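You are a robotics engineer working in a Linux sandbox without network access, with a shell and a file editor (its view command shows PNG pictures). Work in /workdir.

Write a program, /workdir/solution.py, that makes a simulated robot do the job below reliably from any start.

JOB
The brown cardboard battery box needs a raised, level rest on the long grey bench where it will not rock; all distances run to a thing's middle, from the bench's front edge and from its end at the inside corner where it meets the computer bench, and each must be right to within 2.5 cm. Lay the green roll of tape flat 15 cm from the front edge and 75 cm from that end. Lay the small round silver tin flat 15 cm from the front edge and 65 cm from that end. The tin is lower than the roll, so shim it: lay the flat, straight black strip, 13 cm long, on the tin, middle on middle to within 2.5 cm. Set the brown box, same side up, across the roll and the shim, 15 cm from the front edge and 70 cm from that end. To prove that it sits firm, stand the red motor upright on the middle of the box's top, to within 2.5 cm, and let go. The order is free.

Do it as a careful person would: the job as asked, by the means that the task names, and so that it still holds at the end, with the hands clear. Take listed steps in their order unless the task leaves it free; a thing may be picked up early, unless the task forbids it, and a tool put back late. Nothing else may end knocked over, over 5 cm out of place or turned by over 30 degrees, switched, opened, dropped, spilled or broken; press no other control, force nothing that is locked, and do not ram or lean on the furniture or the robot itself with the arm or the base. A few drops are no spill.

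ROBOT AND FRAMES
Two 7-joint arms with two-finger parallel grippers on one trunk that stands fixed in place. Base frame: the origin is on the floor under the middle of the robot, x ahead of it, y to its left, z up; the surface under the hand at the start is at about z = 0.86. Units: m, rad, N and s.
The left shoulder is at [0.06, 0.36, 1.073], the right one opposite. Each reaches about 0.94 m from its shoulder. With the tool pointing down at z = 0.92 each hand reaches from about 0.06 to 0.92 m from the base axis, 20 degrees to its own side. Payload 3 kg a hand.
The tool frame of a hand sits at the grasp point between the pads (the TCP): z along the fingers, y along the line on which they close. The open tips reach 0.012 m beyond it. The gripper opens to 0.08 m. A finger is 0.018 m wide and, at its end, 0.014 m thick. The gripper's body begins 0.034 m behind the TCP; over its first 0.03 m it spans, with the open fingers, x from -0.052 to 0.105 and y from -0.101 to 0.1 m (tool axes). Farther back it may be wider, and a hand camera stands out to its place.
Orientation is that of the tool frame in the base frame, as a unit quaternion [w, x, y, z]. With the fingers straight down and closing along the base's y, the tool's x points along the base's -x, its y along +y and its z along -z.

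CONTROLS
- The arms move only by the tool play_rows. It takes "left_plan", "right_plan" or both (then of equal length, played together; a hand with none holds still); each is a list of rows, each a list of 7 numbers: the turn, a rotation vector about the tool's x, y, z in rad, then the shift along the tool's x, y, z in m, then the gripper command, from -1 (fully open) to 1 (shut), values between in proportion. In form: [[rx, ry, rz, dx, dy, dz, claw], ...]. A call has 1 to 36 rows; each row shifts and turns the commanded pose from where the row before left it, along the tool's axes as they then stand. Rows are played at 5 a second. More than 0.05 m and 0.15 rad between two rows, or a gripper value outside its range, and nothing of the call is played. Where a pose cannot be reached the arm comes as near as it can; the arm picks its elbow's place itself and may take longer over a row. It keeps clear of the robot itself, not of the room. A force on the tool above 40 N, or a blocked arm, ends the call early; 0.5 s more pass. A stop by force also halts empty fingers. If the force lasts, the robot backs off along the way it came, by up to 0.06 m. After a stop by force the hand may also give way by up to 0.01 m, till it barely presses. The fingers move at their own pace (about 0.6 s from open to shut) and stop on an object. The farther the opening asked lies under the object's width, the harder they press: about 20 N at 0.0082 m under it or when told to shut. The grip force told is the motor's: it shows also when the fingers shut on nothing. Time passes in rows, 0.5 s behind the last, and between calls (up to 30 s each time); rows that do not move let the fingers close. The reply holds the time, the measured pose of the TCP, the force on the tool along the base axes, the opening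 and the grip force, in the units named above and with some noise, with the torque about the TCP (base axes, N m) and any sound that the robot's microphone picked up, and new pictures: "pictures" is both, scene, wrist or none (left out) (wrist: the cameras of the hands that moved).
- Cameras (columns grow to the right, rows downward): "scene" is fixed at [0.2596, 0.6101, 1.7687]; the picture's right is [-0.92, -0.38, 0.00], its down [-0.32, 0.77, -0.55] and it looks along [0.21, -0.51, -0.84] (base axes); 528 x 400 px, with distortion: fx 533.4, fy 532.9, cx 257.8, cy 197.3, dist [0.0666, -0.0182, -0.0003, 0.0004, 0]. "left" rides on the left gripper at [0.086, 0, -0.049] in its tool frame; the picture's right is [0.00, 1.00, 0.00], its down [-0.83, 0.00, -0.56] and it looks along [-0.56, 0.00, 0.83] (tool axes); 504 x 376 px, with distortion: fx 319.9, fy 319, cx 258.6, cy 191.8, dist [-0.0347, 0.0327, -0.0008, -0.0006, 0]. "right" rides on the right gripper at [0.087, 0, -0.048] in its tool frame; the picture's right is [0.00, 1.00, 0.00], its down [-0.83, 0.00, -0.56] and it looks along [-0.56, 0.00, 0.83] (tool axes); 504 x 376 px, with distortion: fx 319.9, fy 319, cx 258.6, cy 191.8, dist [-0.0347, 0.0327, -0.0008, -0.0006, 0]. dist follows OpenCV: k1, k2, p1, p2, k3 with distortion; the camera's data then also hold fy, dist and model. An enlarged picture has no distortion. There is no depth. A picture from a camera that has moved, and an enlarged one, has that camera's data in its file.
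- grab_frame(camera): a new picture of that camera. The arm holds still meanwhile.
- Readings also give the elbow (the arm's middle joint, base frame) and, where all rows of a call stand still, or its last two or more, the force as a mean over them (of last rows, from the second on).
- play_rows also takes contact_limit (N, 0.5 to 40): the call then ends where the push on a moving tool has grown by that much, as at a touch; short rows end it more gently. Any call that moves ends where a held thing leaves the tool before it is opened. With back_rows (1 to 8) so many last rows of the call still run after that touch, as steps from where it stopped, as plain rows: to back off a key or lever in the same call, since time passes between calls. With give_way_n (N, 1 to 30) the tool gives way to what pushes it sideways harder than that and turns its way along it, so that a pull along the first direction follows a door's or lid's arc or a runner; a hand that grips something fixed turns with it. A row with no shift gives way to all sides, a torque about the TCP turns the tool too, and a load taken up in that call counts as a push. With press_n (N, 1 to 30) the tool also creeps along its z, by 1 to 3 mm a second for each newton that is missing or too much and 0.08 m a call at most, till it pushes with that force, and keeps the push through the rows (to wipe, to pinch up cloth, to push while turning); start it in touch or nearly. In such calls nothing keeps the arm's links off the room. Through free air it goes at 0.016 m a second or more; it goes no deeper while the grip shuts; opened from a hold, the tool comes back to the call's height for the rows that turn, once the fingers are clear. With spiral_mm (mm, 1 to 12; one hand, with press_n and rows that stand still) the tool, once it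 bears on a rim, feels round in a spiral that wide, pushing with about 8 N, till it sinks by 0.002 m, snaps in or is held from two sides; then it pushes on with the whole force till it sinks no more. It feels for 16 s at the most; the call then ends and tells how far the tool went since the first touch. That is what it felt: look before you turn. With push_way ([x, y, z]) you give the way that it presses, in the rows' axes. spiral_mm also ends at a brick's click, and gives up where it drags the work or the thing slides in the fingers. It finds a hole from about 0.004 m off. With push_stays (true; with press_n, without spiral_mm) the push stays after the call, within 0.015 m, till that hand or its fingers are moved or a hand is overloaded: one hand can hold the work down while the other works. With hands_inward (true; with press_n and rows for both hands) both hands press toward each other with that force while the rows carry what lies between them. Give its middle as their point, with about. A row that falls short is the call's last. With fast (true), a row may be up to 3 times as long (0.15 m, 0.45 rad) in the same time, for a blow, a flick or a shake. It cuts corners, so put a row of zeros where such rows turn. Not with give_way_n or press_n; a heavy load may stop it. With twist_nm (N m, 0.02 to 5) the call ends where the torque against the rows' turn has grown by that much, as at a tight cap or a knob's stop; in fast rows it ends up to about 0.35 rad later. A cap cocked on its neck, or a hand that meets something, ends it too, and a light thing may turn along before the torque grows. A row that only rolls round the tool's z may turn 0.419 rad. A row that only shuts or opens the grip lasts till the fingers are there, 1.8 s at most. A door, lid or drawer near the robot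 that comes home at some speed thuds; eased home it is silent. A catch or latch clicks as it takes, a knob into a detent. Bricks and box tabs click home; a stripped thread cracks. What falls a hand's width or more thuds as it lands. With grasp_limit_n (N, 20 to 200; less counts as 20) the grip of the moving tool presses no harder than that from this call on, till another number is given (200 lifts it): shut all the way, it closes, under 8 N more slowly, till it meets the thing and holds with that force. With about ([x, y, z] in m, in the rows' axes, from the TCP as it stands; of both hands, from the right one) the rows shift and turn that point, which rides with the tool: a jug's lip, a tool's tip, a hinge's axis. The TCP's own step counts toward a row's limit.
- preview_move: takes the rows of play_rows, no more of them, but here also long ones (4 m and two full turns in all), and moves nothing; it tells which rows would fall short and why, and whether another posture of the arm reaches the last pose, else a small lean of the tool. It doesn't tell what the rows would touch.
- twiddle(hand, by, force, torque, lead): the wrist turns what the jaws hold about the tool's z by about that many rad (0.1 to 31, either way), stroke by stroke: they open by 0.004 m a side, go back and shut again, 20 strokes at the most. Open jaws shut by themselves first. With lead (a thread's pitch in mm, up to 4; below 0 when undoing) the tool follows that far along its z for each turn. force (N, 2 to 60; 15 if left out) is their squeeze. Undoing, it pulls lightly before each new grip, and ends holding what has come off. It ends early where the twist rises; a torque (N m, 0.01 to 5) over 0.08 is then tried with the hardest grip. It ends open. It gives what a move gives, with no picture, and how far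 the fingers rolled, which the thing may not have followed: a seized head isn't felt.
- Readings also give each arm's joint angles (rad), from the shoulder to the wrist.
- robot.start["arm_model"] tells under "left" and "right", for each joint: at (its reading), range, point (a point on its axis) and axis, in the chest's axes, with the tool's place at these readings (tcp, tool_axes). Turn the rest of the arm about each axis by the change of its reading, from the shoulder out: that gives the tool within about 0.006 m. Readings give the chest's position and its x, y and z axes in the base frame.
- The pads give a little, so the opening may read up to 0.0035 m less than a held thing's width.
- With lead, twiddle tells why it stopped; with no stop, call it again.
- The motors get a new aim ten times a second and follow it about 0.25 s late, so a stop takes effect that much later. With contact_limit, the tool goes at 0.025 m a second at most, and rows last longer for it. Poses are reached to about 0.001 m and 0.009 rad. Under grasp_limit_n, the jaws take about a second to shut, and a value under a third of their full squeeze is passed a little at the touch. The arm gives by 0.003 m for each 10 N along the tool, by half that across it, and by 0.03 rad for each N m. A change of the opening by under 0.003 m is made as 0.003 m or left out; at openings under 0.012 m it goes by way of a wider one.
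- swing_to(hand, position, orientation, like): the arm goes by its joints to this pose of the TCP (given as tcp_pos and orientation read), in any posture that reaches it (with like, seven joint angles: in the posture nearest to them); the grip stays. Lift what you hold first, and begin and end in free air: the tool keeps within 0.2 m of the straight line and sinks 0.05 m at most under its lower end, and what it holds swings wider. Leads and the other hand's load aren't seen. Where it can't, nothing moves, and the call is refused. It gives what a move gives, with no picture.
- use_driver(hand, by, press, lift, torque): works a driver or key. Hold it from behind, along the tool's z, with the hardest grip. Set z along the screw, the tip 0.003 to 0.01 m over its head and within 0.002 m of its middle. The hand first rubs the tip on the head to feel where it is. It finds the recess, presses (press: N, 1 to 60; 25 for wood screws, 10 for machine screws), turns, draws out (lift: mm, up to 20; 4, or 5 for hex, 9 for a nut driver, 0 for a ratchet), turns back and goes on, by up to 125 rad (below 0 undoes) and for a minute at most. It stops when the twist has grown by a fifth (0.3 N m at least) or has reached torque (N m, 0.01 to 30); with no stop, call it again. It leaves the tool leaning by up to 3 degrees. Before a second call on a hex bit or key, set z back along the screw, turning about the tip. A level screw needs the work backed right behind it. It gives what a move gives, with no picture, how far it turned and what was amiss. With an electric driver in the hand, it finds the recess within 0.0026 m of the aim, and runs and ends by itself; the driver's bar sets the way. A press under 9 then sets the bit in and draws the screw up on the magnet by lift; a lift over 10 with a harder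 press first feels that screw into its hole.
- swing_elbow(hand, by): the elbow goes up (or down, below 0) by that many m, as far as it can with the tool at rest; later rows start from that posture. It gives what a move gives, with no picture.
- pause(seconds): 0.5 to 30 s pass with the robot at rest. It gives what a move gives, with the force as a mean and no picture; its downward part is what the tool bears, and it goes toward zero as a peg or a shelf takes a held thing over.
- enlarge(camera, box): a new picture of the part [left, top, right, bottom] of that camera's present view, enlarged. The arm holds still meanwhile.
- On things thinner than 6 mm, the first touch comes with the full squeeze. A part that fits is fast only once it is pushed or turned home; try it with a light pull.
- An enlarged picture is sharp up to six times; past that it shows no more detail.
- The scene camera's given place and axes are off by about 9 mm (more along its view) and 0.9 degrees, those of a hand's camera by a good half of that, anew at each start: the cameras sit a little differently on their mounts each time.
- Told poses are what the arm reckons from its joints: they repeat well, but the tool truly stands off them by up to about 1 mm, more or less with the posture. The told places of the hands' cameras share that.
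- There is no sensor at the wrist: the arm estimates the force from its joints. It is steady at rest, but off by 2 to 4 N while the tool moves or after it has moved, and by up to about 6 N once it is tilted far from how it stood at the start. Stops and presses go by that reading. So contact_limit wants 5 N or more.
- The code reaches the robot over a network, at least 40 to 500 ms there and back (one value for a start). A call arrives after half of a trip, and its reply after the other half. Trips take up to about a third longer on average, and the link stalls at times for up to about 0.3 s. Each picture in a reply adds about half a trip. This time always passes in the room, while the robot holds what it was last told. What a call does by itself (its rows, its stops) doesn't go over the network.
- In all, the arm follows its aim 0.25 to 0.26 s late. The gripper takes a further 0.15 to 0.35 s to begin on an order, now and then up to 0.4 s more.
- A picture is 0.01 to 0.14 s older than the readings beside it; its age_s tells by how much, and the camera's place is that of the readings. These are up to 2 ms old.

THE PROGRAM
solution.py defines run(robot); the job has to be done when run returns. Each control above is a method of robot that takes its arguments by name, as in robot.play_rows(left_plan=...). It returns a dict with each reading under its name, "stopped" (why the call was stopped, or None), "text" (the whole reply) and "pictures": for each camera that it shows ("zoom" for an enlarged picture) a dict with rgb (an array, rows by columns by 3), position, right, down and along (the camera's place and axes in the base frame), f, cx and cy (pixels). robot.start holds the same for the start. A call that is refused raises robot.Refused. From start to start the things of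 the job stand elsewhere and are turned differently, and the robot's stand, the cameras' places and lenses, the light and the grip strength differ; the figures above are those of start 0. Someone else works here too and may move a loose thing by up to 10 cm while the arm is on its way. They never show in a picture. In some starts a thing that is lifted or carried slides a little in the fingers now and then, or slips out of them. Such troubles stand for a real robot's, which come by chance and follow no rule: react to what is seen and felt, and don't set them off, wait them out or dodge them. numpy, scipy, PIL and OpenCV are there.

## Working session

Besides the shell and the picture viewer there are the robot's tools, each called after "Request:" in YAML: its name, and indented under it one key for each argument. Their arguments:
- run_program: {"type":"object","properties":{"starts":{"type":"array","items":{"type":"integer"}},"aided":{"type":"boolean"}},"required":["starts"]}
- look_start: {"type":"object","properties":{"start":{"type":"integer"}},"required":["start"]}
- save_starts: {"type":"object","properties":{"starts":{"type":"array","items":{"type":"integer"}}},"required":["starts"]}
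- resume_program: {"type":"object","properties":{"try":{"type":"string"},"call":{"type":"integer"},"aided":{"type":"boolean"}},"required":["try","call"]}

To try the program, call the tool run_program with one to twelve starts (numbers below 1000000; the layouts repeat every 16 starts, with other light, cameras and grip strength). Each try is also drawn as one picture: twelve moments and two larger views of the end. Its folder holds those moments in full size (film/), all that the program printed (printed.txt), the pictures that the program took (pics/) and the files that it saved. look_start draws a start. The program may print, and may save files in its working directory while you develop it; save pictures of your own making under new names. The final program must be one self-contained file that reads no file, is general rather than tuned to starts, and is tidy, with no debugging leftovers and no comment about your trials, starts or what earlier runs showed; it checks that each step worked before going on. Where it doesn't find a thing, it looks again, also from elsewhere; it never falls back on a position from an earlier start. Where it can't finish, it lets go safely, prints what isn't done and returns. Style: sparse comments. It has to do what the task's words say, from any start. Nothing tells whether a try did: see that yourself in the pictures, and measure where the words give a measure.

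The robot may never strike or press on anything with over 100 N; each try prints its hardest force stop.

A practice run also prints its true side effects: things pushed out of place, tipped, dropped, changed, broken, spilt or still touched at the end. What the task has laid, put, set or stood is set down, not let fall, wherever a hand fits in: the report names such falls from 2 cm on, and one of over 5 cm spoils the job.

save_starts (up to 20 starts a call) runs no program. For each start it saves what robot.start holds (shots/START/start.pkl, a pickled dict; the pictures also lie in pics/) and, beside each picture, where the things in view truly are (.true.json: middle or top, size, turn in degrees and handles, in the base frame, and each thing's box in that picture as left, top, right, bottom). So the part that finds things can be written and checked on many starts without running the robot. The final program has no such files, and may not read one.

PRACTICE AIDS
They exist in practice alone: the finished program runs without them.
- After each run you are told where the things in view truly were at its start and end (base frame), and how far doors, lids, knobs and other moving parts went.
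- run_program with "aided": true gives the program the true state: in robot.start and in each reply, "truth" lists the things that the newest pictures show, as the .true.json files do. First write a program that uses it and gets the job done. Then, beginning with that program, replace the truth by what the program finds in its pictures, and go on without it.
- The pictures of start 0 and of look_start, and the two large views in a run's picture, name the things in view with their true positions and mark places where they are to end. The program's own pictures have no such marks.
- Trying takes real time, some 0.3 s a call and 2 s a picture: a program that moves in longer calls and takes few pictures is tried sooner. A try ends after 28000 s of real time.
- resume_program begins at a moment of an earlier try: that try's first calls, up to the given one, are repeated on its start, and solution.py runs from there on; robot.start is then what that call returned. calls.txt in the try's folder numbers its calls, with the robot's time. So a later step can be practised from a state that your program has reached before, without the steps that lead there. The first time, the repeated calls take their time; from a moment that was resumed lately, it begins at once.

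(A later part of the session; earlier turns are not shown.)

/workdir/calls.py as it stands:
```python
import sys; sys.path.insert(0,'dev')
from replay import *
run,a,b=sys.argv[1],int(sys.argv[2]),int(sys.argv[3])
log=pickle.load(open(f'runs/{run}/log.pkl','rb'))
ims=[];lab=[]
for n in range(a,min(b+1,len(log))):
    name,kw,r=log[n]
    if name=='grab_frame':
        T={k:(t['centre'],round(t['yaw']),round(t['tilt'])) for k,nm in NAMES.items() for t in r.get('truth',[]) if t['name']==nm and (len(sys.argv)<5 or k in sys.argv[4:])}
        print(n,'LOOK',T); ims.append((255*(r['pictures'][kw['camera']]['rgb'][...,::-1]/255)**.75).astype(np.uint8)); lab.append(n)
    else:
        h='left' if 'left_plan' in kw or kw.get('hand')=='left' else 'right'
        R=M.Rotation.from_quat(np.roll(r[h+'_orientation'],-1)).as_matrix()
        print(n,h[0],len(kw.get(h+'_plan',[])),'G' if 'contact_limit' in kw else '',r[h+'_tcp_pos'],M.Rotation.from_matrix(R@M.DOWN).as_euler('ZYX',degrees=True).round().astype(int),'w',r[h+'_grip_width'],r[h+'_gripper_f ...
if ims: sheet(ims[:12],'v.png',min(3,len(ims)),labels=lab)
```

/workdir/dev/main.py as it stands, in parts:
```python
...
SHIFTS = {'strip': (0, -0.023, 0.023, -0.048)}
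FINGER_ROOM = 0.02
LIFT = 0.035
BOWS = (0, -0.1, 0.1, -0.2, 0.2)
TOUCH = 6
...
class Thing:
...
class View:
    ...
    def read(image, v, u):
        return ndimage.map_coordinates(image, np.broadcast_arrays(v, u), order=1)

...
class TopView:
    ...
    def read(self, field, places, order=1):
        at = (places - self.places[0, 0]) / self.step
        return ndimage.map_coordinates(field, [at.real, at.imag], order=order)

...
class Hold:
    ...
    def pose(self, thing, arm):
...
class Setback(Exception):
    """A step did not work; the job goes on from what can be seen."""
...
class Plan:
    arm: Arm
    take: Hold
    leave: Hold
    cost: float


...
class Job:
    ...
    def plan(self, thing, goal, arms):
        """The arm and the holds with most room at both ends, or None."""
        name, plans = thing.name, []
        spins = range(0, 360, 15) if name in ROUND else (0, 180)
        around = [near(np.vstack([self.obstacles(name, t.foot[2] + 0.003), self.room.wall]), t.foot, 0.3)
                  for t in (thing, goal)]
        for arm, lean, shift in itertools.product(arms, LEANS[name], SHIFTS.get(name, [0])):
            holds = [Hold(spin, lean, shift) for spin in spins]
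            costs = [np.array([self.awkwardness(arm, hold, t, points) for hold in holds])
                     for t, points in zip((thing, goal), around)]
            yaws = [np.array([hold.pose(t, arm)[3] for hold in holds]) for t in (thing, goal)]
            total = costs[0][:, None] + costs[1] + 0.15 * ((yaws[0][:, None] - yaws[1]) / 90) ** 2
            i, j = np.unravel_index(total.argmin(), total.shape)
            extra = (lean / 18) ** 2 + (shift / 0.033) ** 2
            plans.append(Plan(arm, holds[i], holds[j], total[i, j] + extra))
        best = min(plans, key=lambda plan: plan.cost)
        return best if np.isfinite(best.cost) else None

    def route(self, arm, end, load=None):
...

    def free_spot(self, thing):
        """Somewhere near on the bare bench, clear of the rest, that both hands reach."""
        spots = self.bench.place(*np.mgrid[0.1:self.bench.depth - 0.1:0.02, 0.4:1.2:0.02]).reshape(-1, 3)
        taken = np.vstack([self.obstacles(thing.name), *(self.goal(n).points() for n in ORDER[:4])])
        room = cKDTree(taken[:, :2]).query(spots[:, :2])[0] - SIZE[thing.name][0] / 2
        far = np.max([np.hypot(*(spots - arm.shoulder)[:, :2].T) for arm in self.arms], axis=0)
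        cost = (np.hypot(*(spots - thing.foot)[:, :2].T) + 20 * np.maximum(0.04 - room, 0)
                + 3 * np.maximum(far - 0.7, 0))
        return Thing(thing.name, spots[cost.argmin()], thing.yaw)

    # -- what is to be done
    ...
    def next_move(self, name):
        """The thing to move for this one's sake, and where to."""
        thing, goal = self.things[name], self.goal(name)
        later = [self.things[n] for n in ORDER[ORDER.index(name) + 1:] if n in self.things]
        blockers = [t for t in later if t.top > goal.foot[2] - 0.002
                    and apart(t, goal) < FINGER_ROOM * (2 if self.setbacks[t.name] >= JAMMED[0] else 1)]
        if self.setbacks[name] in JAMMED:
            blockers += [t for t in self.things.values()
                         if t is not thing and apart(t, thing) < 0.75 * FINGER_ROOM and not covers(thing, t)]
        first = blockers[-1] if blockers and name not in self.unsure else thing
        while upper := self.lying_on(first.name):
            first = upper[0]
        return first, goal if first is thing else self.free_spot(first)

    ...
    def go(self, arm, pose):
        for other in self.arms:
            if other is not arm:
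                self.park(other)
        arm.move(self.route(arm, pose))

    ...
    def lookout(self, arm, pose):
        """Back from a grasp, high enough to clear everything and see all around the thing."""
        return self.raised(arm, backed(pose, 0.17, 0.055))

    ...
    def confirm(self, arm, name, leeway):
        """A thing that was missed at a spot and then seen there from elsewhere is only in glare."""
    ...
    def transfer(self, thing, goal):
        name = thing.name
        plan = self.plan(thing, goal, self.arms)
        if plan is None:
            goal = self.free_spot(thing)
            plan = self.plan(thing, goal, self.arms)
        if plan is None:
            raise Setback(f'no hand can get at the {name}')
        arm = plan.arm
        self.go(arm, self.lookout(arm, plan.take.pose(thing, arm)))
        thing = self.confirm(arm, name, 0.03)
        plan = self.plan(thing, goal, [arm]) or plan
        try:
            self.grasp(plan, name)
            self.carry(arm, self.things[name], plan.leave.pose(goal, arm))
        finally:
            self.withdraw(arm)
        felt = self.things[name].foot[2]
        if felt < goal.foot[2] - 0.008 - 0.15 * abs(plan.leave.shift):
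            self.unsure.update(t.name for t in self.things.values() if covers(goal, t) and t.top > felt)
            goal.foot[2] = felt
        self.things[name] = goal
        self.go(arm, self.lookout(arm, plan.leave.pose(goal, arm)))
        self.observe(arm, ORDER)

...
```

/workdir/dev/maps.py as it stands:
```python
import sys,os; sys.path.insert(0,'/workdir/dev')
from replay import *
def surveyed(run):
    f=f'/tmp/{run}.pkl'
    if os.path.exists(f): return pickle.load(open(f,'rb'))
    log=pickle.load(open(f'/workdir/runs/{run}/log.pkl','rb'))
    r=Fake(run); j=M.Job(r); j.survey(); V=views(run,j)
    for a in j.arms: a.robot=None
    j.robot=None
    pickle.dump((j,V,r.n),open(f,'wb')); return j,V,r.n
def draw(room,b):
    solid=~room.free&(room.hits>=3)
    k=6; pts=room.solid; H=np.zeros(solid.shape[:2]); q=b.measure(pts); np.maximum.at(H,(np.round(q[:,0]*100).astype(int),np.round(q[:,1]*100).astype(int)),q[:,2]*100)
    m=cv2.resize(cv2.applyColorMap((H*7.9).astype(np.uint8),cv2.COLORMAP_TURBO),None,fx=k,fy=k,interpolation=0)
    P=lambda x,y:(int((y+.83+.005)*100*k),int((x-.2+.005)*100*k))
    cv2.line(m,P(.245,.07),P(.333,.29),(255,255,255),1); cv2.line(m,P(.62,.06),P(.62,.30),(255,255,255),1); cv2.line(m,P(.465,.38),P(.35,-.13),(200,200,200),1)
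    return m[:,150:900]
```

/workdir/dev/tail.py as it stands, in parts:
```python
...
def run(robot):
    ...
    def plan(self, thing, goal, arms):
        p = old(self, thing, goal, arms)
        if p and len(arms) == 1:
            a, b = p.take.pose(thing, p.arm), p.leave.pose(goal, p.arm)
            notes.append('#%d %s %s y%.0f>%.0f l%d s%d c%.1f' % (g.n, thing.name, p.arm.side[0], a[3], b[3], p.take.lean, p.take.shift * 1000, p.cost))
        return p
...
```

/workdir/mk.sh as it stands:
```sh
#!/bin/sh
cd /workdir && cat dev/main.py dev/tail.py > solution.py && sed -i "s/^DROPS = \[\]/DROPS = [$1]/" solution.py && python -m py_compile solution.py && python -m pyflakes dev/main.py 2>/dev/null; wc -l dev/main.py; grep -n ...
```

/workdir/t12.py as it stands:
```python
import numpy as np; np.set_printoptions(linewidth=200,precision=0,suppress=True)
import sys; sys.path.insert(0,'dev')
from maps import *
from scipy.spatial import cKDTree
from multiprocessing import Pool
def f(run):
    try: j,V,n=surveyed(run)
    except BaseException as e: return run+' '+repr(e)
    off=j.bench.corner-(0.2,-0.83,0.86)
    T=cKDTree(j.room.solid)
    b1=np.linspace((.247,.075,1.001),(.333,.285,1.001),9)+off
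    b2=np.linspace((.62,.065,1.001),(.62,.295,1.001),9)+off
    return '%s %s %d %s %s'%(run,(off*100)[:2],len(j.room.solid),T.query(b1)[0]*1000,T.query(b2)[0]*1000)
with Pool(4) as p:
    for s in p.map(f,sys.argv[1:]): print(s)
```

Request:
run_program:
  starts: [39,18,25,21,27,30]
  aided: true

```text
start 39: the program ran to its end; ended at 264 s after 120 calls; force stops 0; side effects: none; picture: runs/013_start39/film.png
truly, at the start (base frame, m): insulating tape middle [0.5, -0.07, 0.869], turned -180.0 degrees; solder paste tin middle [0.52, -0.22, 0.867], turned -180.0 degrees; frame arm middle [0.29, -0.05, 0.862], turned -90.0 degrees; battery box middle [0.465, 0.28, 1.01], turned -176.0 degrees; brushless motor middle [0.492, -0.35, 0.879], turned -180.0 degrees; black mapping drone second propeller middle [0.62, 0.08, 1.001], turned to 0.0 degrees (shut 0.0, open 360.0); grey inspection drone first propeller middle [0.575, 0.485, 1.12], turned to 0.0 degrees (shut 0.0, open 360.0); black mapping drone middle [0.455, 0.28, 0.927], turned -180.0 degrees; telemetry radio middle [0.56, -0.612, 1.02], turned -180.0 degrees; black mapping drone third propeller middle [0.62, 0.48, 1.001], turned to 0.0 degrees (shut 0.0, open 360.0); black mapping drone first propeller middle [0.29, 0.08, 1.001], turned to -0.0 degrees (shut 0.0, open 360.0); gimbal box middle [0.51, -0.6, 0.915], turned -178.0 degrees; grey inspection drone fourth propeller middle [0.335, 0.485, 1.12], turned to 0.0 degrees (shut 0.0, open 360.0)
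truly, at the end (base frame, m): insulating tape middle [0.349, -0.18, 0.87], turned -165.0 degrees; solder paste tin middle [0.351, -0.28, 0.867], turned -135.0 degrees; frame arm middle [0.348, -0.282, 0.876], turned 0.0 degrees; battery box middle [0.35, -0.231, 0.909], turned 90.0 degrees; brushless motor middle [0.343, -0.228, 0.958], turned 165.0 degrees; grey inspection drone fourth propeller middle [0.335, 0.485, 1.12], turned to 0.0 degrees (shut 0.0, open 360.0); grey inspection drone first propeller middle [0.575, 0.485, 1.12], turned to 0.0 degrees (shut 0.0, open 360.0); black mapping drone fourth propeller middle [0.29, 0.48, 1.001], turned to 0.0 degrees (shut 0.0, open 360.0); grey inspection drone middle [0.455, 0.685, 0.986], turned -90.0 degrees; black mapping drone middle [0.455, 0.28, 0.927], turned 180.0 degrees; telemetry radio middle [0.56, -0.612, 1.02], turned -180.0 degrees; gimbal box middle [0.51, -0.6, 0.915], turned -178.0 degrees
truly, parts that move: black mapping drone second propeller turns from 0 (shut) to 360 (open) degrees: 0 at the start, 0 to 0 on the way, 0 at the end; grey inspection drone first propeller turns from 0 (shut) to 360 (open) degrees: 0 at the start, 0 to 0 on the way, 0 at the end; black mapping drone third propeller turns from 0 (shut) to 360 (open) degrees: 0 at the start, 0 to 0 on the way, 0 at the end; black mapping drone first propeller turns from 0 (shut) to 360 (open) degrees: -0 at the start, -6.8 to -0 on the way, -6.8 at the end; grey inspection drone fourth propeller turns from 0 (shut) to 360 (open) degrees: 0 at the start, 0 to 0 on the way, 0 at the end; black mapping drone fourth propeller turns from 0 (shut) to 360 (open) degrees: -0 at the start, -0 to -0 on the way, 0 at the end
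The job is done.
#37 tin r y-75>-30 l15 s0 c0.9 h3 h5 #72 tape r y15>30 l0 s0 c0.0 h4 #89 box l y4>-90 l0 s0 c0.5 h21 #105 motor r y15>0 l0 s0 c0.0 h11 t=264

start 18: the program ran to its end; ended at 280 s after 124 calls; force stops 0; side effects: none; picture: runs/013_start18/film.png
truly, at the start (base frame, m): insulating tape middle [0.5, 0.03, 0.869], turned 180.0 degrees; drone bench top [0.44, 0.65, 0.86], turned 180.0 degrees; solder paste tin middle [0.52, -0.12, 0.867], turned 180.0 degrees; frame arm middle [0.29, 0.05, 0.862], turned -90.0 degrees; battery box middle [0.465, 0.38, 1.01], turned -176.0 degrees; brushless motor middle [0.492, -0.25, 0.879], turned 180.0 degrees; black mapping drone second propeller middle [0.62, 0.18, 1.001], turned to 0.0 degrees (shut 0.0, open 360.0); black mapping drone first propeller middle [0.29, 0.18, 1.001], turned to -0.0 degrees (shut 0.0, open 360.0); black mapping drone middle [0.455, 0.38, 0.927], turned 180.0 degrees; grey inspection drone first propeller middle [0.575, 0.585, 1.12], turned to 0.0 degrees (shut 0.0, open 360.0); grey inspection drone fourth propeller middle [0.335, 0.585, 1.12], turned to 0.0 degrees (shut 0.0, open 360.0); telemetry radio middle [0.56, -0.513, 1.02], turned 180.0 degrees; black mapping drone third propeller middle [0.62, 0.58, 1.001], turned to 0.0 degrees (shut 0.0, open 360.0)
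truly, at the end (base frame, m): insulating tape middle [0.351, -0.078, 0.87], turned -165.0 degrees; drone bench top [0.44, 0.65, 0.86], turned 180.0 degrees; solder paste tin middle [0.348, -0.178, 0.867], turned -175.0 degrees; frame arm middle [0.35, -0.181, 0.876], turned -180.0 degrees; battery box middle [0.35, -0.128, 0.909], turned 90.0 degrees; brushless motor middle [0.341, -0.128, 0.958], turned 179.0 degrees; grey inspection drone fourth propeller middle [0.335, 0.585, 1.12], turned to 0.0 degrees (shut 0.0, open 360.0); grey inspection drone first propeller middle [0.575, 0.585, 1.12], turned to 0.0 degrees (shut 0.0, open 360.0); black mapping drone fourth propeller middle [0.29, 0.58, 1.001], turned to 0.0 degrees (shut 0.0, open 360.0); telemetry radio middle [0.56, -0.513, 1.02], turned 180.0 degrees; black mapping drone middle [0.455, 0.38, 0.927], turned 180.0 degrees; black mapping drone first propeller middle [0.29, 0.18, 1.001], turned to 0.0 degrees (shut 0.0, open 360.0); gimbal box middle [0.51, -0.5, 0.915], turned -178.0 degrees; black mapping drone third propeller middle [0.62, 0.58, 1.001], turned to 0.0 degrees (shut 0.0, open 360.0); speed controller middle [0.29, -0.44, 0.865], turned -150.0 degrees; grey inspection drone middle [0.455, 0.785, 0.986], turned -90.0 degrees
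truly, parts that move: black mapping drone second propeller turns from 0 (shut) to 360 (open) degrees: 0 at the start, 0 to 0 on the way, 0 at the end; black mapping drone first propeller turns from 0 (shut) to 360 (open) degrees: -0 at the start, -0 to -0 on the way, 0 at the end; grey inspection drone first propeller turns from 0 (shut) to 360 (open) degrees: 0 at the start, 0 to 0 on the way, 0 at the end; grey inspection drone fourth propeller turns from 0 (shut) to 360 (open) degrees: 0 at the start, 0 to 0 on the way, 0 at the end; black mapping drone third propeller turns from 0 (shut) to 360 (open) degrees: 0 at the start, 0 to 0 on the way, 0 at the end; black mapping drone fourth propeller turns from 0 (shut) to 360 (open) degrees: -0 at the start, -0 to -0 on the way, 0 at the end; copier copy button slides from 0 (shut) to 4 (open) mm: -0 at the start, -0 to -0 on the way, -0 at the end
Setback: the tin is not where it was.
The job is done.
#37 tin r y30>15 l0 s0 c0.0 #43 tin r y0>0 l0 s0 c0.0 h4 #59 strip r y90>0 l0 s-23 c4.0 h5 #76 tape r y15>30 l0 s0 c0.0 h4 #93 box l y4>-90 l0 s0 c0.4 h20 #109 motor r y0>0 l0 s0 c0.0 h11 t=280

start 25: the program ran to its end; ended at 259 s after 118 calls; force stops 0; side effects: none; picture: runs/013_start25/film.png
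truly, at the start (base frame, m): insulating tape middle [0.5, 0.08, 0.869], turned 180.0 degrees; solder paste tin middle [0.52, -0.07, 0.867], turned 180.0 degrees; frame arm middle [0.29, 0.1, 0.862], turned -90.0 degrees; battery box middle [0.465, 0.43, 1.01], turned -176.0 degrees; brushless motor middle [0.492, -0.2, 0.879], turned 180.0 degrees; black mapping drone second propeller middle [0.62, 0.23, 1.001], turned to 0.0 degrees (shut 0.0, open 360.0); black mapping drone first propeller middle [0.29, 0.23, 1.001], turned to -0.0 degrees (shut 0.0, open 360.0); black mapping drone middle [0.455, 0.43, 0.927], turned 180.0 degrees; grey inspection drone first propeller middle [0.575, 0.635, 1.12], turned to 0.0 degrees (shut 0.0, open 360.0); grey inspection drone fourth propeller middle [0.335, 0.635, 1.12], turned to 0.0 degrees (shut 0.0, open 360.0); telemetry radio middle [0.56, -0.463, 1.02], turned 180.0 degrees; black mapping drone third propeller middle [0.62, 0.63, 1.001], turned to 0.0 degrees (shut 0.0, open 360.0); gimbal box middle [0.51, -0.45, 0.915], turned -178.0 degrees
truly, at the end (base frame, m): insulating tape middle [0.348, -0.03, 0.87], turned -165.0 degrees; solder paste tin middle [0.347, -0.129, 0.867], turned 164.0 degrees; frame arm middle [0.349, -0.129, 0.876], turned -178.0 degrees; battery box middle [0.349, -0.08, 0.909], turned 90.0 degrees; brushless motor middle [0.34, -0.08, 0.958], turned 180.0 degrees; grey inspection drone fourth propeller middle [0.335, 0.635, 1.12], turned to 0.0 degrees (shut 0.0, open 360.0); grey inspection drone first propeller middle [0.575, 0.635, 1.12], turned to 0.0 degrees (shut 0.0, open 360.0); telemetry radio middle [0.56, -0.463, 1.02], turned 180.0 degrees; black mapping drone first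 propeller middle [0.29, 0.23, 1.001], turned to 0.0 degrees (shut 0.0, open 360.0); black mapping drone middle [0.455, 0.43, 0.927], turned 180.0 degrees; gimbal box middle [0.51, -0.45, 0.915], turned -178.0 degrees; black mapping drone second propeller middle [0.62, 0.23, 1.001], turned to 0.0 degrees (shut 0.0, open 360.0); black mapping drone third propeller middle [0.62, 0.63, 1.001], turned to 0.0 degrees (shut 0.0, open 360.0); speed controller middle [0.29, -0.39, 0.865], turned -150.0 degrees
truly, parts that move: black mapping drone second propeller turns from 0 (shut) to 360 (open) degrees: 0 at the start, 0 to 0 on the way, 0 at the end; black mapping drone first propeller turns from 0 (shut) to 360 (open) degrees: -0 at the start, -0 to -0 on the way, 0 at the end; grey inspection drone first propeller turns from 0 (shut) to 360 (open) degrees: 0 at the start, 0 to 0 on the way, 0 at the end; grey inspection drone fourth propeller turns from 0 (shut) to 360 (open) degrees: 0 at the start, 0 to 0 on the way, 0 at the end; black mapping drone third propeller turns from 0 (shut) to 360 (open) degrees: 0 at the start, 0 to 0 on the way, 0 at the end; black mapping drone fourth propeller turns from 0 (shut) to 360 (open) degrees: -0 at the start, -0 to -0 on the way, -0 at the end; copier copy button slides from 0 (shut) to 4 (open) mm: -0 at the start, -0 to -0 on the way, -0 at the end; copier power button slides from 0 (shut) to 4 (open) mm: -0 at the start, -0 to -0 on the way, -0 at the end
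The job is done.
#37 tin r y30>15 l0 s0 c0.0 h4 #53 strip r y90>-0 l0 s-48 c2.5 h5 #71 tape l y15>30 l0 s0 c0.0 h4 #87 box l y4>-90 l0 s0 c0.4 h20 #103 motor r y0>-0 l0 s0 c0.0 h11 t=259

start 21: the program ran to its end; ended at 327 s after 153 calls; force stops 0; side effects: none; picture: runs/013_start21/film.png
truly, at the start (base frame, m): insulating tape middle [0.6, -0.07, 0.869], turned -180.0 degrees; solder paste tin middle [0.62, -0.22, 0.867], turned -180.0 degrees; frame arm middle [0.39, -0.05, 0.862], turned -90.0 degrees; battery box middle [0.565, 0.28, 1.01], turned -176.0 degrees; brushless motor middle [0.592, -0.35, 0.879], turned -180.0 degrees; black mapping drone second propeller middle [0.72, 0.08, 1.001], turned to 0.0 degrees (shut 0.0, open 360.0); black mapping drone first propeller middle [0.39, 0.08, 1.001], turned to -0.0 degrees (shut 0.0, open 360.0); black mapping drone middle [0.555, 0.28, 0.927], turned -180.0 degrees; black mapping drone third propeller middle [0.72, 0.48, 1.001], turned to 0.0 degrees (shut 0.0, open 360.0)
truly, at the end (base frame, m): insulating tape middle [0.45, -0.18, 0.87], turned -150.0 degrees; solder paste tin middle [0.448, -0.279, 0.867], turned -165.0 degrees; frame arm middle [0.442, -0.278, 0.876], turned -180.0 degrees; battery box middle [0.451, -0.229, 0.909], turned 90.0 degrees; brushless motor middle [0.442, -0.23, 0.958], turned 180.0 degrees; black mapping drone fourth propeller middle [0.39, 0.48, 1.001], turned to -0.0 degrees (shut 0.0, open 360.0); grey inspection drone middle [0.555, 0.685, 0.986], turned -90.0 degrees; black mapping drone middle [0.555, 0.28, 0.927], turned -180.0 degrees; speed controller middle [0.39, -0.54, 0.865], turned -150.0 degrees; black mapping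 drone first propeller middle [0.39, 0.08, 1.001], turned to -0.0 degrees (shut 0.0, open 360.0); black mapping drone third propeller middle [0.72, 0.48, 1.001], turned to -0.0 degrees (shut 0.0, open 360.0)
truly, parts that move: black mapping drone second propeller turns from 0 (shut) to 360 (open) degrees: 0 at the start, 0 to 0 on the way, -0 at the end; black mapping drone first propeller turns from 0 (shut) to 360 (open) degrees: -0 at the start, -0 to -0 on the way, -0 at the end; black mapping drone third propeller turns from 0 (shut) to 360 (open) degrees: 0 at the start, 0 to 0 on the way, -0 at the end; grey inspection drone fourth propeller turns from 0 (shut) to 360 (open) degrees: 0 at the start, 0 to 0 on the way, 0 at the end; grey inspection drone first propeller turns from 0 (shut) to 360 (open) degrees: 0 at the start, 0 to 0 on the way, 0 at the end; black mapping drone fourth propeller turns from 0 (shut) to 360 (open) degrees: -0 at the start, -0 to -0 on the way, -0 at the end
Setback: the tin is not where it was.
STOP 50 right stopped in row 6 (right hand): the held thing [0.4812, -0.2615, 0.9097] [0.5, 0.6, -1.3] 0.0
Setback: the tin slipped out of the fingers.
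STOP 81 right stopped in row 9 (right hand): the held thing [0.3985, -0.2155, 0.9094] [0.3, 0.6, -2.6] 0.0
Setback: the strip slipped out of the fingers.
The job is done.
#37 tin r y30>15 l0 s0 c0.0 #43 tin r y-15>0 l0 s0 c0.0 h3 #57 tin r y-15>0 l0 s0 c0.0 h4 #73 strip r y90>0 l0 s-48 c2.5 h5 #88 strip r y47>0 l0 s0 c0.1 h5 #105 tape r y15>45 l0 s0 c0.1 h4 #122 box l y4>-90 l0 s0 c0.9 h22 #138 motor r y0>0 l0 s0 c0.0 h12 t=327

start 27: the program ran to its end; ended at 331 s after 145 calls; force stops 0; side effects: none; picture: runs/013_start27/film.png
truly, at the start (base frame, m): insulating tape middle [0.55, -0.02, 0.869], turned -180.0 degrees; solder paste tin middle [0.57, -0.17, 0.867], turned -180.0 degrees; frame arm middle [0.34, 0.0, 0.862], turned -90.0 degrees; battery box middle [0.515, 0.33, 1.01], turned -176.0 degrees; brushless motor middle [0.542, -0.3, 0.879], turned -180.0 degrees; black mapping drone second propeller middle [0.67, 0.13, 1.001], turned to 0.0 degrees (shut 0.0, open 360.0); grey inspection drone first propeller middle [0.625, 0.535, 1.12], turned to 0.0 degrees (shut 0.0, open 360.0); black mapping drone middle [0.505, 0.33, 0.927], turned -180.0 degrees; telemetry radio middle [0.61, -0.562, 1.02], turned -180.0 degrees; grey inspection drone fourth propeller middle [0.385, 0.535, 1.12], turned to 0.0 degrees (shut 0.0, open 360.0); black mapping drone first propeller middle [0.34, 0.13, 1.001], turned to -0.0 degrees (shut 0.0, open 360.0); black mapping drone third propeller middle [0.67, 0.53, 1.001], turned to 0.0 degrees (shut 0.0, open 360.0); gimbal box middle [0.56, -0.55, 0.915], turned -178.0 degrees
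truly, at the end (base frame, m): insulating tape middle [0.4, -0.13, 0.87], turned -165.0 degrees; solder paste tin middle [0.4, -0.23, 0.867], turned 174.0 degrees; frame arm middle [0.4, -0.232, 0.876], turned 179.0 degrees; battery box middle [0.4, -0.179, 0.909], turned 90.0 degrees; brushless motor middle [0.393, -0.18, 0.958], turned 179.0 degrees; grey inspection drone fourth propeller middle [0.385, 0.535, 1.12], turned to 0.0 degrees (shut 0.0, open 360.0); black mapping drone fourth propeller middle [0.34, 0.53, 1.001], turned to -0.0 degrees (shut 0.0, open 360.0); grey inspection drone first propeller middle [0.625, 0.535, 1.12], turned to 0.0 degrees (shut 0.0, open 360.0); black mapping drone middle [0.505, 0.33, 0.927], turned -180.0 degrees; telemetry radio middle [0.61, -0.562, 1.02], turned -180.0 degrees; black mapping drone first propeller middle [0.34, 0.13, 1.001], turned to -0.0 degrees (shut 0.0, open 360.0); speed controller middle [0.34, -0.49, 0.865], turned -150.0 degrees; gimbal box middle [0.56, -0.55, 0.915], turned -178.0 degrees
truly, parts that move: black mapping drone second propeller turns from 0 (shut) to 360 (open) degrees: 0 at the start, 0 to 0 on the way, -0 at the end; grey inspection drone first propeller turns from 0 (shut) to 360 (open) degrees: 0 at the start, 0 to 0 on the way, 0 at the end; grey inspection drone fourth propeller turns from 0 (shut) to 360 (open) degrees: 0 at the start, 0 to 0 on the way, 0 at the end; black mapping drone first propeller turns from 0 (shut) to 360 (open) degrees: -0 at the start, -0 to -0 on the way, -0 at the end; black mapping drone third propeller turns from 0 (shut) to 360 (open) degrees: 0 at the start, 0 to 0 on the way, -0 at the end; black mapping drone fourth propeller turns from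 0 (shut) to 360 (open) degrees: -0 at the start, -0 to -0 on the way, -0 at the end
STOP 44 right stopped in row 5 (right hand): the held thing [0.3997, -0.2289, 0.9098] [-0.3, 1.3, 0.9] 0.0288
Setback: the tin slipped out of the fingers.
STOP 57 right stopped in row 3 (right hand): the held thing [0.4472, -0.2148, 0.9099] [-1.1, 1.2, -0.4] 0.0044
Setback: the tin slipped out of the fingers.
The job is done.
#37 tin r y30>15 l0 s0 c0.0 h4 #51 tin r y0>0 l0 s0 c0.0 #64 tin r y0>0 l0 s0 c0.0 h4 #80 strip r y90>0 l0 s-48 c2.5 h5 #98 tape l y15>30 l0 s0 c0.0 h3 #114 box l y4>-90 l0 s0 c0.4 h21 #130 motor r y0>0 l0 s0 c0.0 h12 t=331

start 30: the program ran to its end; ended at 281 s after 134 calls; force stops 0; side effects: none; picture: runs/013_start30/film.png
truly, at the start (base frame, m): insulating tape middle [0.65, 0.03, 0.869], turned 180.0 degrees; solder paste tin middle [0.67, -0.12, 0.867], turned 180.0 degrees; frame arm middle [0.44, 0.05, 0.862], turned -90.0 degrees; battery box middle [0.615, 0.38, 1.01], turned -176.0 degrees; brushless motor middle [0.642, -0.25, 0.879], turned 180.0 degrees; black mapping drone first propeller middle [0.44, 0.18, 1.001], turned to -0.0 degrees (shut 0.0, open 360.0); black mapping drone second propeller middle [0.77, 0.18, 1.001], turned to 0.0 degrees (shut 0.0, open 360.0); black mapping drone middle [0.605, 0.38, 0.927], turned 180.0 degrees; grey inspection drone fourth propeller middle [0.485, 0.585, 1.12], turned to 0.0 degrees (shut 0.0, open 360.0); telemetry radio middle [0.71, -0.513, 1.02], turned 180.0 degrees
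truly, at the end (base frame, m): insulating tape middle [0.497, -0.083, 0.87], turned -165.0 degrees; solder paste tin middle [0.498, -0.182, 0.867], turned 161.0 degrees; frame arm middle [0.497, -0.181, 0.876], turned -177.0 degrees; battery box middle [0.498, -0.132, 0.909], turned 90.0 degrees; brushless motor middle [0.491, -0.132, 0.958], turned 180.0 degrees; grey inspection drone fourth propeller middle [0.485, 0.585, 1.12], turned to 0.0 degrees (shut 0.0, open 360.0); black mapping drone first propeller middle [0.44, 0.18, 1.001], turned to 0.0 degrees (shut 0.0, open 360.0); black mapping drone middle [0.605, 0.38, 0.927], turned 180.0 degrees; speed controller middle [0.44, -0.44, 0.865], turned -150.0 degrees
truly, parts that move: black mapping drone first propeller turns from 0 (shut) to 360 (open) degrees: -0 at the start, -0 to -0 on the way, 0 at the end; black mapping drone second propeller turns from 0 (shut) to 360 (open) degrees: 0 at the start, 0 to 0 on the way, 0 at the end; grey inspection drone fourth propeller turns from 0 (shut) to 360 (open) degrees: 0 at the start, 0 to 0 on the way, 0 at the end; black mapping drone fourth propeller turns from 0 (shut) to 360 (open) degrees: -0 at the start, -0 to -0 on the way, -0 at the end; copier copy button slides from 0 (shut) to 4 (open) mm: -0 at the start, -0 to -0 on the way, -0 at the end; black mapping drone third propeller turns from 0 (shut) to 360 (open) degrees: 0 at the start, 0 to 0 on the way, 0 at the end; grey inspection drone first propeller turns from 0 (shut) to 360 (open) degrees: 0 at the start, 0 to 0 on the way, 0 at the end
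STOP 60 right stopped in row 3 (right hand): the held thing [0.4414, -0.0024, 0.9073] [-1.1, 0.7, -0.6] 0.0
Setback: the strip slipped out of the fingers.
The job is done.
#37 tin r y30>15 l0 s0 c0.2 h4 #53 strip r y90>0 l0 s-48 c2.5 #69 strip r y91>0 l0 s-48 c2.5 h5 #87 tape l y15>30 l0 s0 c0.3 h4 #103 box l y4>-90 l0 s0 c0.6 h22 #119 motor r y0>0 l0 s0 c0.0 h12 t=281
```

```bash
cd /workdir && python t12.py 013_start39 013_start18 013_start25 013_start21 013_start27 013_start30; python calls.py 013_start39 35 70 strip tin 2>&1 | cut -c1-200; cat trace.py
```

```text
013_start39 [  0. -10.] 14265 [5. 2. 3. 4. 4. 6. 5. 4. 6.] [18.  7.  4.  4.  4.  5.  6.  6. 17.]
013_start18 [0. 0.] 13269 [5. 2. 3. 4. 2. 5. 4. 5. 7.] [15.  9.  3.  2.  2.  3.  4.  6. 16.]
013_start25 [-1.  5.] 13650 [9. 3. 4. 6. 5. 6. 5. 4. 5.] [19. 13.  7.  6.  5.  5.  5.  5. 16.]
013_start21 [ 10. -10.] 13967 [6. 3. 3. 4. 1. 4. 3. 3. 6.] [16. 11.  3.  2.  1.  2.  3.  6. 14.]
013_start27 [ 5. -5.] 13363 [6. 3. 3. 4. 1. 4. 3. 3. 6.] [16. 11.  3.  2.  1.  2.  3.  6. 14.]
013_start30 [15. -0.] 13024 [6. 3. 3. 4. 1. 4. 3. 3. 6.] [34. 19.  8.  2.  1.  2.  3.  6. 11.]
35 r 12  [0.3795, -0.4194, 1.29] [0 0 0] w 0.0799 0.1 F [-0.2, -1.6, -1.4] 
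36 r 13  [0.5169, -0.2237, 1.0541] [75 15  0] w 0.0799 0.0 F [-0.1, -0.9, -1.5] 
37 LOOK {'tin': ([0.52, -0.22, 0.867], -180, 0), 'strip': ([0.29, -0.05, 0.862], -90, 0)}
38 r 22  [0.5301, -0.2631, 1.0317] [-75  15   0] w 0.0799 0.0 F [0.1, -0.1, -1.1] 
39 r 7 G [0.5224, -0.2314, 0.9079] [-75  15   0] w 0.0799 0.0 F [-0.2, -0.4, -0.2] 
40 LOOK {'tin': ([0.52, -0.22, 0.867], -180, 0), 'strip': ([0.29, -0.05, 0.862], -90, 0)}
41 r 9 G [0.5217, -0.221, 0.8772] [-75  15   0] w 0.0799 0.1 F [-2.0, -1.4, 0.9] 
42 r 3  [0.5216, -0.2211, 0.8772] [-75  15   0] w 0.0512 24.3 F [-1.7, -1.3, 0.7] 
43 r 3  [0.5238, -0.2305, 0.9113] [-75  15   0] w 0.0512 23.7 F [-1.0, 0.4, 0.0] 
44 r 7  [0.3586, -0.2856, 0.9098] [-30  15   0] w 0.0512 24.1 F [0.7, -0.8, -3.3] 
45 r 5 G [0.3511, -0.2807, 0.8895] [-30  15   0] w 0.0512 24.2 F [0.3, -0.3, -0.9] 
46 r 22 G [0.3513, -0.2809, 0.8771] [-30  15   0] w 0.0512 23.8 F [-0.2, -1.0, -0.2] in row 9 (right hand): the force on the tool changed by as muc
47 r 3  [0.3514, -0.2809, 0.877] [-30  15   0] w 0.0633 0.0 F [0.0, -1.5, -0.7] 
48 r 9  [0.3881, -0.3028, 1.0344] [-30  15   0] w 0.0633 0.0 F [-1.0, -1.5, -1.1] 
49 r 3  [0.388, -0.3027, 1.0344] [-30  15   0] w 0.0799 0.0 F [-1.2, -1.5, -1.2] 
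50 r 2  [0.3433, -0.2765, 1.0552] [-30  15   0] w 0.0799 0.0 F [-0.9, -0.1, -0.6] 
51 LOOK {'tin': ([0.35, -0.28, 0.867], -135, 0), 'strip': ([0.29, -0.05, 0.862], -90, 0)}
52 r 7  [0.3804, -0.4208, 1.2902] [0 0 0] w 0.0799 0.1 F [-1.1, -0.1, -0.4] 
53 l 20  [0.2921, -0.0201, 1.0639] [-91   0   0] w 0.0799 0.1 F [-0.2, 0.7, -0.6] 
54 LOOK {'tin': ([0.35, -0.28, 0.867], -135, 0), 'strip': ([0.29, -0.05, 0.862], -90, 0)}
55 l 3  [0.2909, -0.073, 1.0321] [-90   0   0] w 0.0799 0.1 F [-1.5, -0.5, -1.9] 
56 l 3  [0.2911, -0.0731, 1.0332] [-90   0   0] w 0.048 0.1 F [-1.0, -0.2, -2.6] 
57 l 7 G [0.2911, -0.0737, 0.8995] [-90   0   0] w 0.048 0.1 F [1.0, -0.9, -0.3] 
58 LOOK {'tin': ([0.35, -0.28, 0.867], -135, 0), 'strip': ([0.29, -0.05, 0.862], -90, 0)}
59 l 7 G [0.2924, -0.0729, 0.8731] [-89   0   0] w 0.0479 0.0 F [-0.8, 0.7, 1.0] 
60 l 3  [0.2925, -0.0728, 0.8731] [-89   0   0] w 0.027 23.7 F [-0.5, 0.2, -0.6] 
61 l 3  [0.2921, -0.0728, 0.9078] [-89   0   0] w 0.027 23.7 F [0.7, 0.9, -0.7] 
62 l 16  [0.3713, -0.2811, 0.9215] [0 0 0] w 0.027 23.9 F [-0.4, -0.7, -1.3] 
63 l 5 G [0.371, -0.2812, 0.8984] [0 0 0] w 0.027 23.7 F [0.4, -0.4, -0.7] 
64 l 21 G [0.3712, -0.2815, 0.8874] [0 0 0] w 0.0272 23.9 F [0.3, -0.3, 0.9] in row 9 (left hand): the force on the tool changed by as much
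65 l 3  [0.3712, -0.2815, 0.8875] [0 0 0] w 0.0391 0.0 F [0.0, -0.4, 0.8] 
66 l 8  [0.372, -0.2809, 1.04] [0 0 0] w 0.0391 0.0 F [-0.6, -0.5, 0.4] 
67 l 3  [0.3719, -0.2809, 1.0401] [0 0 0] w 0.0799 0.0 F [-0.8, -0.8, 0.5] 
68 l 2  [0.316, -0.282, 1.0563] [0 0 0] w 0.0799 0.1 F [0.4, 1.3, -1.0] 
69 LOOK {'tin': ([0.351, -0.28, 0.867], -135, 0), 'strip': ([0.348, -0.281, 0.876], 0, 0)}
70 l 20  [0.3782, 0.4192, 1.2902] [0 0 0] w 0.0799 0.0 F [0.3, 0.3, -1.5] 
"""trace.py SOLUTION RUN FROM TO [names]: beliefs against truth, replayed with the built program."""
import sys,os,importlib; sys.path.insert(0,'/workdir/dev'); sys.path.insert(0,'/workdir')
from replay import Fake,End,NAMES,np
S=importlib.import_module(sys.argv[1]); run=sys.argv[2]; a,b=int(sys.argv[3]),int(sys.argv[4]); names=sys.argv[5:] or S.ORDER
r=Fake(run,b); os.chdir('/tmp')
old=S.Job.observe
def obs(self,arm,ns):
    old(self,arm,ns)
    T={k:t for k,nm in NAMES.items() for t in r.log[r.n][2].get('truth',[]) if t['name']==nm}
    s=''
    for n in names:
        if n in ns and n in self.things:
            t=self.things[n]; e=(t.middle-T[n]['centre'])*1000 if n in T else np.full(3,np.nan)
            s+=' | %s%s e(%.0f %.0f %.0f) y%.0f t%.0f s%.2f'%(n,'?'*(n in self.unsure),*e,t.yaw,t.tilt,t.score)
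    if s and r.n>=a: print(r.n,s)
S.Job.observe=obs
try: S.run(r)
except End as e: pass
```

View /workdir/v.png

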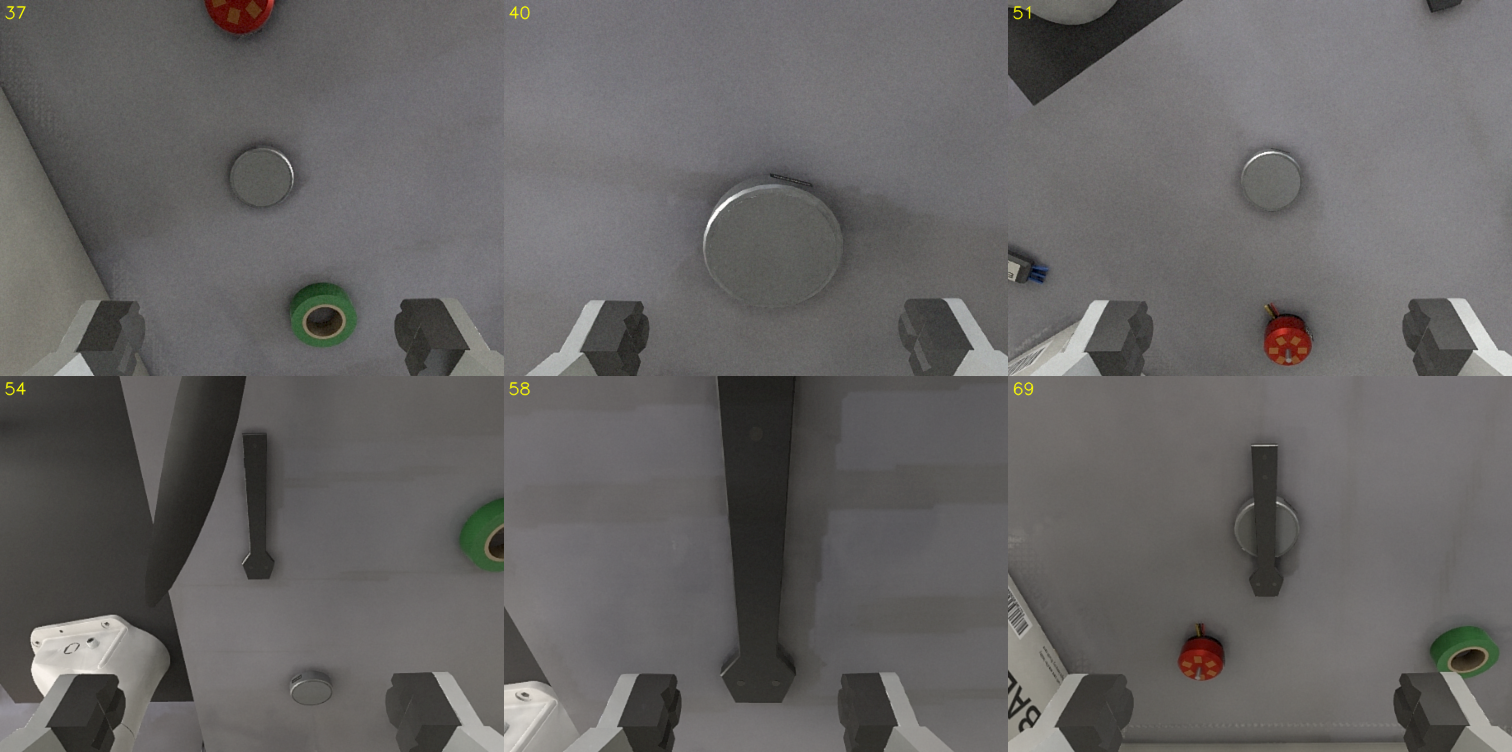

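```bash
cd /workdir && python - <<'E'
p='dev/main.py'
s=open(p).read()
def rep(a,b):
    global s
    assert s.count(a)==1,(a,s.count(a))
    s=s.replace(a,b)
rep("""    arm: Arm
    take: Hold
""","""    arm: Arm
    goal: Thing
    take: Hold
""")
rep('''"""The arm and the holds with most room at both ends, or None."""''','''"""The arm and the holds with most room at both ends; the cost is infinite if there are none."""''')
rep("""            total = costs[0][:, None] + costs[1] + 0.15 * ((yaws[0][:, None] - yaws[1]) / 90) ** 2
""","""            costs[0] += 0.1 * ((yaws[0] - arm.pose[3]) / 90) ** 2
            total = costs[0][:, None] + costs[1] + 0.15 * ((yaws[0][:, None] - yaws[1]) / 90) ** 2
""")
rep("""            plans.append(Plan(arm, holds[i], holds[j], total[i, j] + extra))
        best = min(plans, key=lambda plan: plan.cost)
        return best if np.isfinite(best.cost) else None
""","""            plans.append(Plan(arm, goal, holds[i], holds[j], total[i, j] + extra))
        return min(plans, key=lambda plan: plan.cost)

    def first_leg(self, thing, goal):
        \"\"\"Straight to the goal or, where that is cramped, to a free spot for a fresh grip.\"\"\"
        direct = self.plan(thing, goal, self.arms)
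        if direct.cost > DETOUR:
            spot = self.free_spot(thing)
            there = self.plan(thing, spot, self.arms)
            if there.cost + self.plan(spot, goal, self.arms).cost + DETOUR < direct.cost:
                return there
        return direct
""")
rep("""        name = thing.name
        plan = self.plan(thing, goal, self.arms)
        if plan is None:
            goal = self.free_spot(thing)
            plan = self.plan(thing, goal, self.arms)
        if plan is None:
            raise Setback(f'no hand can get at the {name}')
        arm = plan.arm
        self.go(arm, self.lookout(arm, plan.take.pose(thing, arm)))
        thing = self.confirm(arm, name, 0.03)
        plan = self.plan(thing, goal, [arm]) or plan
        try:
""","""        plan = self.first_leg(thing, goal)
        name, arm, goal = thing.name, plan.arm, plan.goal
        if np.isfinite(plan.cost):
            self.go(arm, self.lookout(arm, plan.take.pose(thing, arm)))
            plan = self.plan(self.confirm(arm, name, 0.03), goal, [arm])
        if not np.isfinite(plan.cost):
            raise Setback(f'no hand can get at the {name}')
        try:
""")
rep("""FINGER_ROOM = 0.02
""","""FINGER_ROOM = 0.02
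DETOUR = 3
""")
open(p,'w').write(s)
E
sed -i 's/if p and len(arms) == 1:/if np.isfinite(p.cost) and len(arms) == 1:/' dev/tail.py; ./mk.sh; cat > t13.py <<'E'
import numpy as np; np.set_printoptions(linewidth=200,precision=2,suppress=True)
import sys; sys.path.insert(0,'dev')
from maps import *
for run in sys.argv[1:]:
    j,V,n=surveyed(run); print(run,(j.bench.corner-(0.2,-0.83,0.86)))
    for name in M.ORDER:
        for k in range(3):
            th=j.things[name]; goal=j.goal(name); d=j.plan(th,goal,j.arms); p=j.first_leg(th,goal)
            a,b=p.take.pose(th,p.arm),p.leave.pose(p.goal,p.arm)
            print('  ',name,'direct %.1f'%d.cost,p.arm.side,'%.0f>%.0f'%(a[3],b[3]),p.take.lean,p.take.shift,'%.1f'%p.cost,p.goal.foot)
            j.things[name]=p.goal
            if p.goal is goal: break
E
python t13.py 013_start39 013_start18 013_start21
```

```text
1208 dev/main.py
1213:DROPS = []
013_start39 [ 0.  -0.1  0. ]
   tin direct 1.0 right 75>30 15 0 1.0 [ 0.35 -0.28  0.86]
   strip direct 16.0 right 89>89 0 -0.048 3.0 [ 0.38 -0.01  0.86]
   strip direct 5.6 left -91>0 0 0.023 5.6 [ 0.35 -0.28  0.87]
   tape direct 0.1 left -15>-45 0 0 0.1 [ 0.35 -0.18  0.86]
   box direct 0.5 left 4>-90 0 0 0.5 [ 0.35 -0.23  0.88]
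   motor direct 0.0 right 30>15 0 0 0.0 [ 0.35 -0.23  0.94]
013_start18 [0. 0. 0.]
   tin direct 0.0 right 30>15 0 0 0.0 [ 0.35 -0.18  0.86]
   strip direct 4.1 right 90>0 0 -0.023 4.1 [ 0.35 -0.18  0.87]
   tape direct 0.1 right -15>-45 0 0 0.1 [ 0.35 -0.08  0.86]
   box direct 0.4 left 3>-90 0 0 0.4 [ 0.35 -0.13  0.88]
   motor direct 0.0 right 0>0 0 0 0.0 [ 0.35 -0.13  0.94]
013_start21 [ 0.1 -0.1  0. ]
   tin direct 0.0 right 30>15 0 0 0.0 [ 0.45 -0.28  0.86]
   strip direct 2.6 right 90>0 0 -0.048 2.6 [ 0.45 -0.28  0.87]
   tape direct 0.1 right 15>45 0 0 0.1 [ 0.45 -0.18  0.86]
   box direct 0.9 left 4>-90 0 0 0.9 [ 0.45 -0.23  0.88]
   motor direct 0.0 right 0>0 0 0 0.0 [ 0.45 -0.23  0.94]
```

```bash
cd /workdir && python - <<'E'
p='dev/main.py'
s=open(p).read()
def rep(a,b):
    global s
    assert s.count(a)==1,(a,s.count(a))
    s=s.replace(a,b)
rep("""        direct = self.plan(thing, goal, self.arms)
        if direct.cost > DETOUR:
            spot = self.free_spot(thing)
            there = self.plan(thing, spot, self.arms)
            if there.cost + self.plan(spot, goal, self.arms).cost + DETOUR < direct.cost:
                return there
        return direct
""","""        best = self.plan(thing, goal, self.arms)
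        if best.cost > 2 * DETOUR:
            for spot in self.free_spots(thing):
                plan = self.plan(thing, spot, self.arms)
                plan.cost += DETOUR + self.plan(spot, goal, self.arms).cost
                if plan.cost < best.cost:
                    best = plan
        return best
""")
rep("""    def free_spot(self, thing):
        \"\"\"Somewhere near on the bare bench, clear of the rest, that both hands reach.\"\"\"
""","""    def free_spots(self, thing):
        \"\"\"Places near by on the bare bench, clear of the rest, that both hands reach; the best first.\"\"\"
""")
rep("""        return Thing(thing.name, spots[cost.argmin()], thing.yaw)
""","""        for _ in range(4):
            spot = spots[cost.argmin()].copy()
            yield Thing(thing.name, spot, thing.yaw)
            cost[np.hypot(*(spots - spot)[:, :2].T) < 0.05] = np.inf
""")
rep("""self.free_spot(first)""","""next(self.free_spots(first))""")
open(p,'w').write(s)
E
./mk.sh; time python t13.py 013_start39
```

```text
1212 dev/main.py
1217:DROPS = []
013_start39 [ 0.  -0.1  0. ]
   tin direct 1.0 right 75>30 15 0 1.0 [ 0.35 -0.28  0.86]
   strip direct 16.0 right 89>89 0 -0.048 7.7 [ 0.34 -0.05  0.86]
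   strip direct 2.1 left -91>0 0 0.023 2.1 [ 0.35 -0.28  0.87]
   tape direct 0.1 left -15>-45 0 0 0.1 [ 0.35 -0.18  0.86]
   box direct 0.5 left 4>-90 0 0 0.5 [ 0.35 -0.23  0.88]
   motor direct 0.0 right 30>15 0 0 0.0 [ 0.35 -0.23  0.94]
real	0m1.356s
user	0m1.474s
sys	0m0.071s
```

```bash
cd /workdir && grep -h "slipped" runs/*/printed.txt | sort | uniq -c; ls runs | wc -l; cp solution.py dev/sol_014.py
```

```text
      7 Setback: the box slipped out of the fingers.
      6 Setback: the motor slipped out of the fingers.
      9 Setback: the strip slipped out of the fingers.
      1 Setback: the tape slipped out of the fingers.
      5 Setback: the tin slipped out of the fingers.
40
```

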